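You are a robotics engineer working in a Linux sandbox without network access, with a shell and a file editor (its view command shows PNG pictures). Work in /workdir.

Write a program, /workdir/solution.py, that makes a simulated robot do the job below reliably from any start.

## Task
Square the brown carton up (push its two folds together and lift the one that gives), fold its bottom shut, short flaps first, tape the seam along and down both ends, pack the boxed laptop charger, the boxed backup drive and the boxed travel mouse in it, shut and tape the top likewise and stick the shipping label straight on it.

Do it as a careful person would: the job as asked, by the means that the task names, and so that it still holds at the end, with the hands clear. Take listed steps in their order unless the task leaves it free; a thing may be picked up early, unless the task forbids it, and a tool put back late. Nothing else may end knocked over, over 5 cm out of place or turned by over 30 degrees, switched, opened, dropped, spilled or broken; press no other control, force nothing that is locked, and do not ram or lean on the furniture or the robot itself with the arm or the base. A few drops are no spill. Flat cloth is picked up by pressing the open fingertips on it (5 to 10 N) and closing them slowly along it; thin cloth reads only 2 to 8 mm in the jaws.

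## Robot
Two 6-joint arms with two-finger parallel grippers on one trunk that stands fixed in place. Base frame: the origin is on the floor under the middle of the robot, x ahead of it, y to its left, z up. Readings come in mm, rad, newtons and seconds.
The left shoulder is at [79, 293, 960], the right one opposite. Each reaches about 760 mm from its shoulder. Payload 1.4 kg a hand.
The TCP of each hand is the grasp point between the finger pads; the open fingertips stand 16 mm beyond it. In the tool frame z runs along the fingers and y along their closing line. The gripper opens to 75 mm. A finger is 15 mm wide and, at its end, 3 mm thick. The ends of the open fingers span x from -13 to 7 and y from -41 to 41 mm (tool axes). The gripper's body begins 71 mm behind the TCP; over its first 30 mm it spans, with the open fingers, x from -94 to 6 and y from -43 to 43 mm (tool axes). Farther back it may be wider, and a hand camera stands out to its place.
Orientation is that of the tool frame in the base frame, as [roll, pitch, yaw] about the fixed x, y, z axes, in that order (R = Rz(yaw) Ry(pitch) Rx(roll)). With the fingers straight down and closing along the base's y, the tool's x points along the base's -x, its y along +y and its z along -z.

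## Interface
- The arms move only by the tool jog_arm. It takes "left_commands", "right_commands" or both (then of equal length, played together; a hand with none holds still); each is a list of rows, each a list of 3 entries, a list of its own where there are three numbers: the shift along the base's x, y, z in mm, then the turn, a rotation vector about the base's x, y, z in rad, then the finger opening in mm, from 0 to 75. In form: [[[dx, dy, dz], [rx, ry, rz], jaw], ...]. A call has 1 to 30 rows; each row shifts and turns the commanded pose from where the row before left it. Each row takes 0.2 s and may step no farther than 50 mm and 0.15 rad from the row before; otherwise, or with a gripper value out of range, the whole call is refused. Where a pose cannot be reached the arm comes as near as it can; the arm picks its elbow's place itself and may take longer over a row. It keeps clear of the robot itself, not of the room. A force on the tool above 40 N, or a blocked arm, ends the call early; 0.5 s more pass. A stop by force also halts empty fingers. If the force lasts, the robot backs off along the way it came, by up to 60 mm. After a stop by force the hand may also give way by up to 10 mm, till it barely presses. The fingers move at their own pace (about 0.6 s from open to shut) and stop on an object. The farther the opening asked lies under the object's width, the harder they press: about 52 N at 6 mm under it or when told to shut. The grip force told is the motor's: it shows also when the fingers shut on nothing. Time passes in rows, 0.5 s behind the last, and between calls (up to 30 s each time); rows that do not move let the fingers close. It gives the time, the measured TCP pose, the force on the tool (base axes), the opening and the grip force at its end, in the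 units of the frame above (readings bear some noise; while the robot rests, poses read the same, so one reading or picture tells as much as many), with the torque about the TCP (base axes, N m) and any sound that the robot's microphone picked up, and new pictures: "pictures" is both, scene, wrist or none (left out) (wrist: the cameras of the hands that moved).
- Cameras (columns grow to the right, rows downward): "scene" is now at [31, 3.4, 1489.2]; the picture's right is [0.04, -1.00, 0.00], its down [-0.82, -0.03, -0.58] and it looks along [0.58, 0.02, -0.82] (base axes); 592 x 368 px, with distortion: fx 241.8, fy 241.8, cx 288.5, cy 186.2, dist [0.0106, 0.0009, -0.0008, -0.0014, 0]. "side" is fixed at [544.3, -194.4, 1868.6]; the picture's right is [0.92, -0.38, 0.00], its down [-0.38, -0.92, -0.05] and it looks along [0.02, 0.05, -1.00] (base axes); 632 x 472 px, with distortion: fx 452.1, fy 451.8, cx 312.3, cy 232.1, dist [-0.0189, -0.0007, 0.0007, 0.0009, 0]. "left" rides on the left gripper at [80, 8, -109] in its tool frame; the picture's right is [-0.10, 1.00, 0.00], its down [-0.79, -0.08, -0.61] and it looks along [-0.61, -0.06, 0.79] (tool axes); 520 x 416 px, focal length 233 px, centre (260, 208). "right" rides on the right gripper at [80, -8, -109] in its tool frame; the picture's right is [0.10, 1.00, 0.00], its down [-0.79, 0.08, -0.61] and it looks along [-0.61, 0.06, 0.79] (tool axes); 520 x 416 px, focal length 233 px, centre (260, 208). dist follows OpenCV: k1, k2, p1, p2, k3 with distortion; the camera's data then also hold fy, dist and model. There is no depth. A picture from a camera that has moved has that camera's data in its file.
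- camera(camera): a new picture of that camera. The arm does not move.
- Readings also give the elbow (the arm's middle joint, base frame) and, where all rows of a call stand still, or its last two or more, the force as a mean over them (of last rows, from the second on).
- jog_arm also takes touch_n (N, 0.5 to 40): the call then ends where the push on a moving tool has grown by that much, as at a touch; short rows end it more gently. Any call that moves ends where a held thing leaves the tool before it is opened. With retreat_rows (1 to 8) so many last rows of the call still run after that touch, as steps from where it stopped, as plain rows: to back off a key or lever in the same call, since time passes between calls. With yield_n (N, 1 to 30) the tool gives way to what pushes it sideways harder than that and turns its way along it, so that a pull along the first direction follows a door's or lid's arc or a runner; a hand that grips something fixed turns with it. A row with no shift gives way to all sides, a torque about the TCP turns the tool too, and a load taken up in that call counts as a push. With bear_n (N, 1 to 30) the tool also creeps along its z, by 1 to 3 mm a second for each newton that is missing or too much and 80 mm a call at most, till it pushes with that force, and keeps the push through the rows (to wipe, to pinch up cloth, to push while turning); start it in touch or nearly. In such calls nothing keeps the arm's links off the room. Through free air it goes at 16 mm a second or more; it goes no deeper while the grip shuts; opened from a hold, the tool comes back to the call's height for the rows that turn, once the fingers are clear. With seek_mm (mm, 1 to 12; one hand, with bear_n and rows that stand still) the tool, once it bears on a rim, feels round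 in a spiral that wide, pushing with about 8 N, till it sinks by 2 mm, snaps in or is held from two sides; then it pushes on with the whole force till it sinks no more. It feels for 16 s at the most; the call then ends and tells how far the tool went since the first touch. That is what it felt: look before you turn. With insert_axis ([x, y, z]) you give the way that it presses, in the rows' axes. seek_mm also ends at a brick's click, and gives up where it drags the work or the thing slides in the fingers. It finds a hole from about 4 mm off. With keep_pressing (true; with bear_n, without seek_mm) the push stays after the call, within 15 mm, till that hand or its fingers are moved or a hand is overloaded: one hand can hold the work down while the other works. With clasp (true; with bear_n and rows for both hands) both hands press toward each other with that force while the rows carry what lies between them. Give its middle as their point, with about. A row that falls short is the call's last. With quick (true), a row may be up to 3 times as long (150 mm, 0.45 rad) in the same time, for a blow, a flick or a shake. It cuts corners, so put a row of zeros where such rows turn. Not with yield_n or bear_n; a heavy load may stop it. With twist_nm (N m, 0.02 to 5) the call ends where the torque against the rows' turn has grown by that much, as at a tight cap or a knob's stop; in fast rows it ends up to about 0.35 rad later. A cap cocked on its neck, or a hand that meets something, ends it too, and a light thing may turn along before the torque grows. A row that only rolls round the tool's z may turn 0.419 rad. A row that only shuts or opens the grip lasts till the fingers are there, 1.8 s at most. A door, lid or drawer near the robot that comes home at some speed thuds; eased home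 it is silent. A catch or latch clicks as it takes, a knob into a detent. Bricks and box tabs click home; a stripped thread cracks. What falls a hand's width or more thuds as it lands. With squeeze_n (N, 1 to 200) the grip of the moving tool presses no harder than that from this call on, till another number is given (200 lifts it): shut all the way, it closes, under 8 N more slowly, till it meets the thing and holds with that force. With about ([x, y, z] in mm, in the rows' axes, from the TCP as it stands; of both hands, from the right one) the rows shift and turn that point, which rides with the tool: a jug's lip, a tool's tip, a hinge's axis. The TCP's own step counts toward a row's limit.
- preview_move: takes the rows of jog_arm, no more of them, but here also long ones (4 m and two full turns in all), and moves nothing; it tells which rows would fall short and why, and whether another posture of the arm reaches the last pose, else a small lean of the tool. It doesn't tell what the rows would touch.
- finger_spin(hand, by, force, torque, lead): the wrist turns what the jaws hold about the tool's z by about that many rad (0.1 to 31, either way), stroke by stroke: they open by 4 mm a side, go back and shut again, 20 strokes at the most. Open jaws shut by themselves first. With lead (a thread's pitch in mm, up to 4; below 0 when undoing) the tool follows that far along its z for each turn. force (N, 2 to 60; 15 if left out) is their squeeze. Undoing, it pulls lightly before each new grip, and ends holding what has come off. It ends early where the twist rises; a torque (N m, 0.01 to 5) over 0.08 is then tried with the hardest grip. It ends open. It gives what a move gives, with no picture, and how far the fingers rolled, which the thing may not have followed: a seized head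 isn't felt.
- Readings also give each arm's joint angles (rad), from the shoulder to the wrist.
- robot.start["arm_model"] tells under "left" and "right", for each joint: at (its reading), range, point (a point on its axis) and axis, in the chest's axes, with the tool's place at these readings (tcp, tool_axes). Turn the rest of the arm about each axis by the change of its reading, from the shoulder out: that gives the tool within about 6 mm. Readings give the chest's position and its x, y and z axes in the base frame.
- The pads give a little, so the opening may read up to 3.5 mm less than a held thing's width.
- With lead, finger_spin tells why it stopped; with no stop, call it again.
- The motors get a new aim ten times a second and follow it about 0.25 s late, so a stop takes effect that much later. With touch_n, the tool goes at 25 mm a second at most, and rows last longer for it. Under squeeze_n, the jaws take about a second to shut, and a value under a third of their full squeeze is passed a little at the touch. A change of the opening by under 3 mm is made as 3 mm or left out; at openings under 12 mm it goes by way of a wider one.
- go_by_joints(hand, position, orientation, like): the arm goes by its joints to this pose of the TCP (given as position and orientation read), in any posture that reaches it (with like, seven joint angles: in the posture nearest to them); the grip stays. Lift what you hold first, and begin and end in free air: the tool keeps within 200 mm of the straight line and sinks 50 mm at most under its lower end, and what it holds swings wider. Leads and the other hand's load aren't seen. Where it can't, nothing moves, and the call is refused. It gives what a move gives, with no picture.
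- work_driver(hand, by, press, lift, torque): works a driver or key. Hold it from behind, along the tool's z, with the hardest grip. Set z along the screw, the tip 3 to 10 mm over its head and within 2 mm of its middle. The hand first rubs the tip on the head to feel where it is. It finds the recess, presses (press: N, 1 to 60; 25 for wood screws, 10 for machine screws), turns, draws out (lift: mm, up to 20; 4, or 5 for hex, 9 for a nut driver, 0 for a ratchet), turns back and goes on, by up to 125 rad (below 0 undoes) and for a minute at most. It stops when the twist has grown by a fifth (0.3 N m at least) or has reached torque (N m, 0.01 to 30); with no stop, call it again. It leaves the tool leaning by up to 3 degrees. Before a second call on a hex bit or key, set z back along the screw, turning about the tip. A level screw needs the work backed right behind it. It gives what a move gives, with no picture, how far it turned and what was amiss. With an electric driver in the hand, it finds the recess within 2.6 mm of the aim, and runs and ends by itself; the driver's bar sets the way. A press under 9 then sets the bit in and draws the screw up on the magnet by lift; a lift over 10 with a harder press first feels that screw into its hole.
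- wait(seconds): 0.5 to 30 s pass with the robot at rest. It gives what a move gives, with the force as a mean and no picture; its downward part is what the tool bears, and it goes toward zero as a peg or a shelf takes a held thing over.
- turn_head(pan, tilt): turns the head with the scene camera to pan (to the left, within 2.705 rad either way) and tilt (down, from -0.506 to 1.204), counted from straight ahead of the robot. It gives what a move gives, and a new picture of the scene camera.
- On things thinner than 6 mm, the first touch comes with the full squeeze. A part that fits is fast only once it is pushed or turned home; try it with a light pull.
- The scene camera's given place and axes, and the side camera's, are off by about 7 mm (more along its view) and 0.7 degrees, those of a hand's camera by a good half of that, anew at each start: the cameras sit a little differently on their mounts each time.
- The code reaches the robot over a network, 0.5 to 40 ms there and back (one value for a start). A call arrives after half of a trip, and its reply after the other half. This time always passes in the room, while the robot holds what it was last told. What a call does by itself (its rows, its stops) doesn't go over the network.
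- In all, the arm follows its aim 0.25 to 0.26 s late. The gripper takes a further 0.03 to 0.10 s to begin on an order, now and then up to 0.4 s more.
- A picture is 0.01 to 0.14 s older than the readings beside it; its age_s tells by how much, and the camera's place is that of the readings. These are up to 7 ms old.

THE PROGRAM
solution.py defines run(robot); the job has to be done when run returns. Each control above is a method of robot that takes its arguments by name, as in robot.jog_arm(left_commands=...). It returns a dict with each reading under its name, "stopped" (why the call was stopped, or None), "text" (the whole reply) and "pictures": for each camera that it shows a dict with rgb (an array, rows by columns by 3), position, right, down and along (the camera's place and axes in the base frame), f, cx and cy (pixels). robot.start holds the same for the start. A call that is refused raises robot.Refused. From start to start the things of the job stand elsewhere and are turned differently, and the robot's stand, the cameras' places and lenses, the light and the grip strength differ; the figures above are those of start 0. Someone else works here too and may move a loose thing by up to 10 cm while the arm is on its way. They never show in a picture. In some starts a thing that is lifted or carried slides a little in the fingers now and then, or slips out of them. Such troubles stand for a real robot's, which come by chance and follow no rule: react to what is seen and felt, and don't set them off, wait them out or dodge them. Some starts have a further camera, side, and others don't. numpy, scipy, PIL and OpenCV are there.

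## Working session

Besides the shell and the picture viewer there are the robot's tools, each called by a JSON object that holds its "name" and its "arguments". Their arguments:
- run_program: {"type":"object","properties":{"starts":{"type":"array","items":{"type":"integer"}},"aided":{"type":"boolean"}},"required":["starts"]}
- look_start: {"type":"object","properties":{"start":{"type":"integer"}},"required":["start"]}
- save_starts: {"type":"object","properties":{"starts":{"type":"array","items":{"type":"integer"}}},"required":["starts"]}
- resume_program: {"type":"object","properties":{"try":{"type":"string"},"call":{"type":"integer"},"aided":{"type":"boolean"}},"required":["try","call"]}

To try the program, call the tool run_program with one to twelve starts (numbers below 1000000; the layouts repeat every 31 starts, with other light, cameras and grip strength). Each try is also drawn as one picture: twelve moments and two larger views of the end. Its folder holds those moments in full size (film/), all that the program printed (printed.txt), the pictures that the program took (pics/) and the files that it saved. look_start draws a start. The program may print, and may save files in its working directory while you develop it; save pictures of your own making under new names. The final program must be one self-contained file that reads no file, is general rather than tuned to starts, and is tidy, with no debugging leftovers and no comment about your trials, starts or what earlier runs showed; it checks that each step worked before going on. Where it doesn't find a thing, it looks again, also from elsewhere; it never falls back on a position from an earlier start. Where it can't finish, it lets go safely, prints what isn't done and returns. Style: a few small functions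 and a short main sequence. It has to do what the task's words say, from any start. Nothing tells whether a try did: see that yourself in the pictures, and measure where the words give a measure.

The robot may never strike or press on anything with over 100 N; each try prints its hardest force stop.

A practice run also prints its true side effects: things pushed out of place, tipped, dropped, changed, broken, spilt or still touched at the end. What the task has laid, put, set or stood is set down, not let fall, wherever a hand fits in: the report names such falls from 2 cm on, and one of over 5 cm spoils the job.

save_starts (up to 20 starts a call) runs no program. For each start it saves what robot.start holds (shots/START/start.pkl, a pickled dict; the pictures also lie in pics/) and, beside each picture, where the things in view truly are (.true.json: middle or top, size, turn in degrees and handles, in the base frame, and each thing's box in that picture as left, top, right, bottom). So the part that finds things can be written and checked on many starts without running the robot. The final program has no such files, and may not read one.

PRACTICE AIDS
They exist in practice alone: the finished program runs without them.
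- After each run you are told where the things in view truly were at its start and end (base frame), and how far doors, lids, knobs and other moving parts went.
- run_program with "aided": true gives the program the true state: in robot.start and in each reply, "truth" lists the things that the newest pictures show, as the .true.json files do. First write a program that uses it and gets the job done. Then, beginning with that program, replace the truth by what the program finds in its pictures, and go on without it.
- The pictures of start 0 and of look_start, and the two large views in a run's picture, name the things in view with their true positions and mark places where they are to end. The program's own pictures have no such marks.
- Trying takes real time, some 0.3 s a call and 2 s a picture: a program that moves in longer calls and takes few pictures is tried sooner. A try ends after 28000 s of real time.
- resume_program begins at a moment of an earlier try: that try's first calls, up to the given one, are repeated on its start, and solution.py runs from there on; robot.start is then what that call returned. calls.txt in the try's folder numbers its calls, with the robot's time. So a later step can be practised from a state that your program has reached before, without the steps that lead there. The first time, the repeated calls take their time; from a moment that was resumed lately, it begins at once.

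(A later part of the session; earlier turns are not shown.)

```bash
cd /workdir && cat src/20_sight.py
```

```text
# ---------------------------------------------------------------- estimating from pictures

Solid = namedtuple('Solid', 'colour corners')
ARM_SIGMA = np.r_[[0.009] * 3, [0.035] * 3, 8, 4, 3, [4] * 3, [0.006] * 3]
HEAD_SIGMA = np.r_[[7] * 3, [0.012] * 3]
JITTER = np.r_[[0.0022] * 3, [0.0042] * 3]


class Belief:
    """All that is estimated (arm errors, camera mounts, things), as one Gaussian in named blocks."""

    def __init__(self):
        self.mean, self.cov, self.slots, self.shapes = np.zeros(0), np.zeros((0, 0)), {}, {}

    def __getitem__(self, name):
        return self.mean[self.slots[name]]

    def set(self, name, value, sigma, shape=None):
        self.drop(name)
        self.slots[name] = len(self.mean) + np.arange(len(sigma))
        self.mean = np.r_[self.mean, np.broadcast_to(value, len(sigma))]
        self.cov = np.pad(self.cov, (0, len(sigma)))
        self.loosen(name, sigma)
        if shape:
            self.shapes[name] = shape

    def loosen(self, name, sigma):
        self.cov[self.slots[name], self.slots[name]] += np.square(sigma)

    def drop(self, name):
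        self.shapes.pop(name, None)
        gone = self.slots.pop(name, None)
        if gone is not None:
            self.mean = np.delete(self.mean, gone)
            self.cov = np.delete(np.delete(self.cov, gone, 0), gone, 1)
            self.slots = {k: v - len(gone) * (v[0] > gone[0]) for k, v in self.slots.items()}

    def solids(self, name):
        return self.shapes[name](self[name])


class View:
    """A picture, its colour classes, and where its camera is believed to be."""

    def __init__(self, camera, picture, joints=None, mount=None):
        self.camera, self.joints, self.mount = camera, joints, mount
        self.rgb = cv2.GaussianBlur(np.asarray(picture['rgb'], np.float32), (0, 0), 0.8)
        self.focal = np.array([picture['f'], picture.get('fy', picture['f'])])
        self.centre = np.array([picture['cx'], picture['cy']])
        self.dist = picture.get('dist', np.zeros(5))
        self.told = camera_pose(picture)
        self.eye, self.axes = self.told
        self.masks, self.unhidden = {}, np.ones(self.rgb.shape[:2], bool)

    def place(self, belief, jitter=0.0):
        """Put the camera where it is believed; returns how it moves with its block and jitter."""
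        block = belief[self.camera]
        if self.joints is None:
            self.eye, self.axes = self.told[0] + block[:3], rot(block[3:]) @ self.told[1]
            return np.eye(6), np.zeros((6, 6))
        points, tool, axes = true_arm(self.camera, self.joints + jitter, block)
        self.eye = points[-1] + tool @ (self.mount[0] + block[9:12])
        self.axes = tool @ rot(block[12:]) @ self.mount[1]
        by_joint = np.vstack([np.cross(axes, self.eye - points[:6]).T, axes.T])
        return np.hstack([by_joint, np.eye(6, 3), np.kron(np.eye(2), tool)]), by_joint

    def project(self, points):
        local = (points - self.eye) @ self.axes
        xy = local[..., :2] / np.maximum(local[..., 2:], 1.0)
        k1, k2, p1, p2, k3 = self.dist
        r2 = np.minimum(np.square(xy).sum(-1, keepdims=True), 4)
        skew = np.array([p2, p1])
        xy = xy * (1 + r2 * (k1 + r2 * (k2 + r2 * k3)) + 2 * (xy @ skew)[..., None]) + r2 * skew
        return self.centre + self.focal * xy

    def sample(self, image, points):
        return read_at(image, self.project(points))

    def hide(self, centres, radii):
        """Leave out what some balls cover."""
        covered, depths = np.zeros(self.unhidden.shape, np.uint8), (centres - self.eye) @ self.axes[:, 2]
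        for pixel, radius, depth in zip(self.project(centres), radii, depths):
            if depth > radius + 20:
                cv2.circle(covered, tuple(pixel.round().astype(int).tolist()), int(self.focal[0] * radius / depth + 2), 1, -1)
        self.unhidden &= covered == 0

    def bench_colour(self):
        ground = self.sample(self.rgb, bench_grid(0, 10)[25:60, 25:125]).reshape(-1, 3)
        ground = ground[ground.min(1) > 40]
        low, high = np.percentile(ground.min(1), [75, 92])
        return np.median(ground[(ground.min(1) >= low) & (ground.min(1) <= high)], 0)

    def classify(self, bench_colour):
        """Sort the pixels by their colour relative to that of the bench top."""
        logs = np.log((self.rgb + 4) / (bench_colour + 4))
        red, blue, light = logs[..., 0] - logs[..., 1], logs[..., 2] - logs[..., 1], logs.mean(2)
        off_mat, off_roll = np.hypot(red + 0.385, blue + 0.07), red - 0.13 + 0.53 * blue
        masks = dict(
            mat=(off_mat < 0.08) & (light > -1.4),
            bench=(abs(red) < 0.09) & (abs(blue) < 0.12) & (light > -0.6),
            card=(np.hypot(red - 0.17, blue + 0.21) < 0.08) & (light > -1.8),
            blue=(blue > 0.2) & (red < -0.09),
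            green=(red < -0.14) & (abs(blue - 0.39 * red - 0.07) < 0.09) & (off_mat > 0.06),
            orange=(red > 0.15) & (blue < -0.6 * red) & (off_roll > np.interp(blue, [-0.34, -0.3, 0], [-0.15, 0.02, -0.13]))
            & ((red > 0.25) | (blue > -0.33)),
            red=(red > 0.55) & (blue > -0.25),
            dark=(light < -0.8) & (abs(red + 0.03) < 0.15) & (blue > -0.11) & (blue < 0.21),
            white=(light > -0.3) & (abs(red + 0.04) < 0.06) & (blue > 0.045))
        for colour in ('blue', 'green', 'orange'):
            masks[colour] = binary_fill_holes(masks[colour])
        masks['open'] = self.unhidden
        if self.joints is not None:
            blobs = cv2.connectedComponents(masks['dark'].astype(np.uint8))[1]
            hand = (blobs == np.bincount(blobs[-60:].ravel(), masks['dark'][-60:].ravel()).argmax())
            masks['open'] = self.unhidden & (cv2.dilate(hand.astype(np.uint8), np.ones((5, 5))) == 0)
        self.masks = {name: (mask & masks['open']).astype(np.float32) for name, mask in masks.items()}

    def beside(self, colour):
        """What may lie next to the outline of a solid of this colour."""
        if colour in ('mat', 'white'):
            return self.masks['bench' if colour == 'mat' else 'dark']
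        return self.masks['open'] * (1 - self.masks[colour]) * (1 - self.masks['dark'])


def camera_pose(picture):
    u, _, vt = np.linalg.svd(np.column_stack([picture[k] for k in ('right', 'down', 'along')]))
    return np.array(picture['position'], float), u @ vt


def read_at(image, pixels):
    return cv2.remap(image, pixels.astype(np.float32), None, cv2.INTER_LINEAR)


def bench_grid(height, step):
    x, y = np.meshgrid(np.arange(100, 850, step), np.arange(-850, 550, step), indexing='ij')
    return np.dstack([x, y, np.full(x.shape, BENCH + height)])


def prism(colour, outline, rise):
    """A convex solid: an outline and the same outline shifted by rise."""
    return Solid(colour, np.vstack([outline, np.asarray(outline) + rise]))


def slab(colour, middle, half_a, half_b, rise):
    return prism(colour, middle + np.array([half_a + half_b, half_b - half_a,
                                            -half_a - half_b, half_a - half_b]), rise)


def faces(solid):
    """Outward normals and offsets of a solid's sides, then of its two ends."""
    first, second = np.split(solid.corners, 2)
    along = np.roll(first, -1, 0) - first
    normals = np.vstack([np.cross(along, second - first), [np.cross(along[0], along[1])] * 2])
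    on_face = np.vstack([first, first[:1], second[:1]])
    normals *= (np.sign((normals * (on_face - solid.corners.mean(0))).sum(1))
                / np.linalg.norm(normals, axis=1))[:, None]
    return normals, (normals * on_face).sum(1)


def ray_depth(solid, eye, rays):
    """How far rays from the eye go before they meet the solid (inf where they miss it)."""
    normals, offsets = faces(solid)
    rate = rays @ normals.T + 1e-12
    depth = (offsets - normals @ eye) / rate
    enter, leave = np.where(rate < 0, depth, 0).max(1), np.where(rate > 0, depth, np.inf).min(1)
    return np.where(enter < leave, enter, np.inf)


def outline_edges(solid, eye):
    """Index pairs of the corners between which the solid's outline runs."""
    normals, offsets = faces(solid)
    seen = normals @ eye > offsets
    n = len(seen) - 2
    return [pair for k in range(n) for pair, other in (
        ((k, (k + 1) % n), n), ((n + k, n + (k + 1) % n), n + 1), ((k, n + k), (k - 1) % n))
        if seen[k] != seen[other]]


def outline_points(view, solids, others):
    """Points on the visible outline: solid index, corner weights, outward direction, edge number."""
    corners = np.vstack([solid.corners for solid in solids])
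    rows, first = [], 0
    for index, solid in enumerate(solids):
        for i, j in outline_edges(solid, view.eye):
            a, b = solid.corners[i], solid.corners[j]
            count = int(np.linalg.norm(b - a) / 7 + 0.5)
            if count:
                out = unit(np.cross(a - view.eye, b - view.eye))
                out *= np.sign(out @ (a - solid.corners.mean(0)))
                rows += [(index, first + i, first + j, (k + 0.5) / count, *out) for k in range(count)]
        first += len(solid.corners)
    rows = np.array(rows)
    index, i, j = rows[:, :3].astype(int).T
    weights = np.eye(first)[i] * (1 - rows[:, 3:4]) + np.eye(first)[j] * rows[:, 3:4]
    rays = weights @ corners - view.eye
    pixels = view.project(weights @ corners)
    keep = (rays @ view.axes[:, 2] > 40) & (pixels > 4).all(1)
    keep &= (pixels < np.array(view.rgb.shape[1::-1]) - 5).all(1)
    rays += rows[:, 4:] * (rays @ view.axes[:, 2:]) * 3 / view.focal[0]
    colours = np.array([solid.colour for solid in solids])[index]
    for solid in solids + others:
        depth = ray_depth(solid, view.eye, rays)
        keep &= (depth > 0.995) & (np.isinf(depth) | (colours != solid.colour))
    return colours[keep], weights[keep], rows[keep, 4:], (i * first + j)[keep]


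Match = namedtuple('Match', 'name weights pixels normals trust expected')


def match_outline(view, belief, name, reach):
    """Search across the thing's expected outline, up to reach pixels, for its colour's border."""
    solids = belief.solids(name)
    others = [solid for other in belief.shapes if other != name for solid in belief.solids(other)]
    colours, weights, outward, edge = outline_points(view, solids, others)
    if not len(edge):
        return Match(name, weights, np.zeros((0, 2)), np.zeros((0, 2)), np.zeros(0), 0)
    pixels = view.project(weights @ np.vstack([solid.corners for solid in solids]))
    normals = outward @ view.axes[:, :2]
    normals /= np.linalg.norm(normals, axis=1)[:, None]
    steps = np.arange(-reach - 3, reach + 3.1, 0.5)
    lines = pixels[:, None] + steps[:, None] * normals[:, None]
    rgb = read_at(view.rgb, lines)
    slope = np.linalg.norm(rgb[:, 7:-5] - rgb[:, 5:-7], axis=2)
    score = np.zeros_like(slope)
    for colour in set(colours):
        border = read_at(view.masks[colour], lines)[:, :-12] * read_at(view.beside(colour), lines)[:, 12:]
        score[colours == colour] = (border * slope)[colours == colour]
    row, peak = np.arange(len(edge)), score.argmax(1).clip(1, score.shape[1] - 2)
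    before, top, after = (slope[row, peak + k] for k in (-1, 0, 1))
    found = (score[row, peak] > 5) & (top >= before) & (top >= after)
    shift = steps[peak + 6] + 0.25 * (before - after) / np.minimum(before - 2 * top + after, -1e-3)
    crowd = np.bincount(edge, found)[edge]
    return Match(name, weights[found], (pixels + shift[:, None] * normals)[found], normals[found],
                 1 / (0.3 + 0.12 * crowd[found]), len(edge))


def corner_slopes(belief, name):
    """A thing's corners and their derivatives by its parameters."""
    def corners(values):
        return np.vstack([solid.corners for solid in belief.shapes[name](values)])
    here = corners(belief[name])
    return here, np.dstack([(corners(belief[name] + step) - here) / 1e-3
                            for step in 1e-3 * np.eye(len(belief[name]))])


def misfit(view, belief, key, matches, shapes):
    """The matched points' distances from the outlines (pixels), and their Jacobian."""
    by_block, by_jitter = view.place(belief, belief[key])
    errors, jacobians = [], []
    for match in matches:
        corners, slopes = shapes[match.name]
        points = match.weights @ corners
        local = (points - view.eye) @ view.axes
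        across = match.normals * view.focal / local[:, 2:]
        by_point = np.c_[across, -(across * local[:, :2]).sum(1) / local[:, 2]] @ view.axes.T
        by_camera = np.c_[-by_point, np.cross(by_point, points - view.eye)]
        jacobian = np.zeros((len(points), len(belief.mean)))
        jacobian[:, belief.slots[view.camera]] = by_camera @ by_block
        jacobian[:, belief.slots[key]] = by_camera @ by_jitter
        jacobian[:, belief.slots[match.name]] = np.einsum(
            'nk,nkp->np', by_point, np.tensordot(match.weights, slopes, 1))
        errors.append(((view.project(points) - match.pixels) * match.normals).sum(1))
        jacobians.append(jacobian)
    return np.hstack(errors), np.vstack(jacobians)


def refine(belief, views, reaches, names=None, rough=False):
    """Fit the belief to the views; returns for each thing the share of its outline that fits."""
    names = names or list(belief.shapes)
    for key in range(len(views)):
        belief.set(key, 0, JITTER)
    prior, prior_info = belief.mean.copy(), np.linalg.inv(belief.cov)
    for reach in reaches:
        matches = []
        for key, view in enumerate(views):
            view.place(belief, belief[key])
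            matches.append([match_outline(view, belief, name, reach) for name in names])
        for _ in range(3):
            shapes = {name: corner_slopes(belief, name) for name in names}
            info, pull, fits = prior_info.copy(), prior_info @ (belief.mean - prior), []
            for key, view in enumerate(views):
                errors, jacobian = misfit(view, belief, key, matches[key], shapes)
                weight = np.hstack([m.trust for m in matches[key]]) / (1 + (errors / (reach / 4)) ** 2)
                weight /= max(1, reach / 4) ** 2
                info += jacobian.T @ (jacobian * weight[:, None])
                pull += jacobian.T @ (errors * weight)
                fits += np.split(abs(errors) < 1.5, np.cumsum([len(m.trust) for m in matches[key]])[:-1])
            belief.mean -= np.linalg.solve(info, pull)
    if not rough:
        belief.cov = np.linalg.inv(info)
    for key in range(len(views)):
        belief.drop(key)
    good = np.reshape([fit.sum() for fit in fits], (len(views), -1)).sum(0)
    expected = np.array([[m.expected for m in row] for row in matches]).sum(0)
    return dict(zip(names, good / (expected + 3)))


def top_view(views, colours, heights):
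    """For each place on the bench, the share of the pictures that show these colours over it at both heights."""
    grids = [bench_grid(height - BENCH, 5) for height in heights]
    votes, voters = 0, 0.3
    for view in views:
        rays, mask = grids[1] - view.eye, np.max([view.masks[colour] for colour in colours], 0)
        good = (rays @ view.axes[:, 2] > 50) & (-rays[..., 2] > 0.35 * np.linalg.norm(rays, axis=2))
        good = good * np.min([view.sample(view.masks['open'], grid) for grid in grids], 0)
        votes = votes + good * np.min([view.sample(mask, grid) for grid in grids], 0)
        voters = voters + good
    return (votes / voters).astype(np.float32)


def parts_of(solids):
    """The corners of a thing's parts: of its solids that share a colour and a level."""
    return [(colour, np.vstack([solid.corners for solid in group])) for (colour, _), group in
            groupby(solids, lambda solid: (solid.colour, solid.corners[:, 2].mean() // 20))]


def search(views, shape, turns, hint=(0, 0, 0)):
    """Slide and turn a shape's top view over the bench; returns its best [x, y, turn] and score.

    Poses near the hint are favoured.
    """
    parts, best, places = parts_of(shape(ZERO)), (None, -np.inf), bench_grid(0, 5)[..., :2]
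    maps = [top_view(views, [colour for colour, _ in parts[k:]], np.percentile(corners[:, 2], [25, 75]))
            for k, (_, corners) in enumerate(parts)]
    half = int(max(np.hypot(*corners[:, :2].T).max() for _, corners in parts) / 5) + 6
    for angle in turns:
        score = 0.12 * (np.linalg.norm(places - hint[:2], axis=2) < 12) * (abs(wrap(angle - hint[2], 180)) < 9)
        for seen, (_, corners) in zip(maps, parts_of(shape([0, 0, angle]))):
            hull = cv2.convexHull(np.round((corners[:, 1::-1] / 5 + half) * 8).astype(np.int32))
            stamp = cv2.fillConvexPoly(np.zeros((2 * half + 1,) * 2, np.float32), hull, 1.0, shift=3)
            rim = cv2.dilate(stamp, np.ones((7, 7))) - stamp
            score = score + cv2.filter2D(seen, -1, (stamp - rim) / stamp.sum() / len(parts), borderType=cv2.BORDER_CONSTANT)
        if score.max() > best[1]:
            best = np.r_[places.reshape(-1, 2)[score.argmax()], angle], score.max()
    return best
```

```bash
cd /workdir && ls runs | tail -8; grep -n -B8 -A12 "RETRY" runs/108_start13/log.txt | cut -c1-200 | head -60; for s in 9 17; do grep -B6 -A3 "TROUBLE" runs/108_start$s/log.txt | cut -c1-200 | tail -12; done
```

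```text
107_start4
107_start9
108_start0
108_start13
108_start17
108_start2
108_start7
108_start9
784-go:889 1292 r [ 347 -681  855] e [-2  2  1] [ 0  0 -1] F [-2  3 -1] g60 
785-   # confirm gun 0.63 [ 424.2 -604.    32.4] [ 425. -605.   30.]
786-   # fit 0.6 [ 424.3 -603.7   31.4]
787-take_gun:1081 1295 r [ 346 -679  771] e [-2  2  2] [0 0 1] F [1 0 0] g60 
788-take_gun:1082 1296 r [ 345 -681  770] e [-2  1  1] [0 0 0] F [0 0 1] g22 
789-take_gun:1087 1298 r [ 343 -678  809] e [-4  4 -5] [0 0 0] F [ 0  0 -4] g22 
790-   ? stopped in row 6 (right hand): the held thing left the tool; the commanded pose is now the measured one
791-  TROUBLE stopped in row 6 (right hand): the held thing left the tool; the commanded pose is now the measured  [] [array([ 409, -617,  810])]
792:   # RETRY gun stopped in row 6 (right hand): the held thing left the tool; the commanded pose is now the measured one
793-succeeds:29 1301 r [ 409 -616  809] e [ 0  0 -1] [ 0  0 -1] F [ 1 -1  0] g15 
794-succeeds:29 1302 r [ 397 -618  874] e [-1  0 -5] [ 0  0 -1] F [1 0 0] g15 
795-go:889 1307 r [ 439 -299 1335] e [-1  1 -2] [-1  1  0] F [ 1 -1  0] g15 
796-   # ease right 25 (-18, 55, 0)
797-go:889 1312 r [ 263 -576  961] e [ 0 -3  2] [-1  0 -1] F [0 0 0] g74 
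798-go:889 1317 r [ 439 -300 1335] e [ 0  0 -3] [-1  1  0] F [ 0  0 -1] g74 
799-   # find gun [ 450. -600.   24.] 0.58
800-   # ease right 10 (23, 80, 0)
801-go:889 1322 r [ 364 -663  857] e [0 0 3] [-1  0 -1] F [-1  1 -1] g60 
802-   # confirm gun 0.65 [ 451.7 -597.2   23. ] [ 450. -595.   24.]
803-   # fit 0.63 [ 450.6 -596.9   23. ]
804-take_gun:1081 1325 r [ 361 -661  773] e [-2  1  4] [0 0 0] F [0 0 1] g60 
crack:1269 241 r [ 411 -441  826] e [ 0 -1 -3] [ 0  0 -1] F [ 0 -1 -1] g34 
   # cracked True [ 451.7 -152.5  -98.2   10.4]
fold_over:1288 244 r [ 416 -392  767] e [0 5 0] [1 0 0] F [ 0 -2  0] g34 
fold_over:1289 249 r [ 431 -257  872] e [-6  2 -3] [1 1 1] F [ 0 -2  4] g35 
fold_over:1291 250 l [458 -49 736] e [-2  5 -8] [2 0 0] F [ 0  2 -2] g0 
   ? stopped in row 4 (right hand): the held thing left the tool; the commanded pose is now the measured one
  TROUBLE stopped in row 4 (right hand): the held thing left the tool; the commanded pose is now the measured  [] [array([467, -16, 800])]
FAILED Trouble('stopped in row 4 (right hand): the held thing left the tool; the commanded pose is now the measured one') [('steps', 128), ('square_up', 1311), ('fold_over', 1292), ('move', 680), ('pl
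   >  [ 449 -152  742] yaw -99.0 tilt 0  lw=92.8 
crack:1268 212 r [ 450 -403  779] e [-3  3  4] [ 1  0 -1] F [-2  2  0] g0 
crack:1269 213 r [ 454 -427  827] e [ 1  1 -3] [1 0 0] F [ 0  0 -1] g34 
   # cracked True [ 459.8 -140.6  -92.    11.9]
fold_over:1288 216 r [ 447 -380  770] e [-4  6 -1] [2 1 0] F [ 1 -4  0] g34 
fold_over:1289 220 r [ 465 -267  869] e [  9 -20  -6] [-4 -5  3] F [  0 -12   7] g53 
   ? stopped in row 2 (right hand): the held thing left the tool; the commanded pose is now the measured one
  TROUBLE stopped in row 2 (right hand): the held thing left the tool; the commanded pose is now the measured  [] [array([454, -38, 737])]
FAILED Trouble('stopped in row 2 (right hand): the held thing left the tool; the commanded pose is now the measured one') [('steps', 128), ('square_up', 1311), ('fold_over', 1291), ('move', 680), ('pl
   >  [ 461 -140  743] yaw -89.0 tilt 1  lw=92.7 
```

```bash
cd /workdir; ls runs/108_start13 | head -30; cat tools/build.py
```

```text
calls.txt
film
film.png
log.txt
mark_1033.8.pkl
mark_109.4.pkl
mark_1170.6.pkl
mark_1286.5.pkl
mark_1343.5.pkl
mark_272.0.pkl
mark_317.5.pkl
mark_389.6.pkl
mark_456.9.pkl
mark_594.9.pkl
mark_658.4.pkl
mark_698.9.pkl
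mark_895.0.pkl
mark_967.6.pkl
pics
printed.txt
q.txt
solution.py
import glob
src=''.join(open(f).read() for f in sorted(glob.glob('/workdir/src/*.py')))
open('/workdir/build/job.py','w').write(src)
```

```bash
cd /workdir && tail -5 runs/108_start17/calls.txt | cut -c1-300; cat runs/108_start17/printed.txt | head -5; ls runs/108_start17/film; grep -h -A1 -B1 "cracked" runs/108_start*/log.txt | cut -c1-120 | head -0; grep -h "fold_over:1289" runs/10[5-8]_start*/log.txt | cut -c1-120
```

```text
104 213.1 s camera
105 215.6 s jog_arm
106 220.4 s jog_arm
107 221.6 s jog_arm
108 221.6 s camera
00_0s.png
01_22s.png
02_40s.png
03_61s.png
04_75s.png
05_109s.png
06_118s.png
07_140s.png
08_153s.png
09_173s.png
10_190s.png
11_222s.png
fold_over:1289 244 r [ 431 -255  871] e [-5  6 -4] [1 1 1] F [ 0 -1  3] g34 
fold_over:1289 241 r [ 439 -245  891] e [ 7 21 17] [ 7 -1  0] F [ 3 -1 11] g33 
fold_over:1289 220 r [ 465 -267  869] e [  9 -20  -6] [-4 -5  3] F [  0 -12   7] g53 
fold_over:1289 218 r [ 430 -247  890] e [-5 17 15] [6 1 0] F [ 2 -2 13] g33 
fold_over:1289 222 r [ 436 -253  872] e [-7  4 -2] [1 1 1] F [ 0 -2  5] g34 
fold_over:1289 249 r [ 431 -257  872] e [-6  2 -3] [1 1 1] F [ 0 -2  4] g35 
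```

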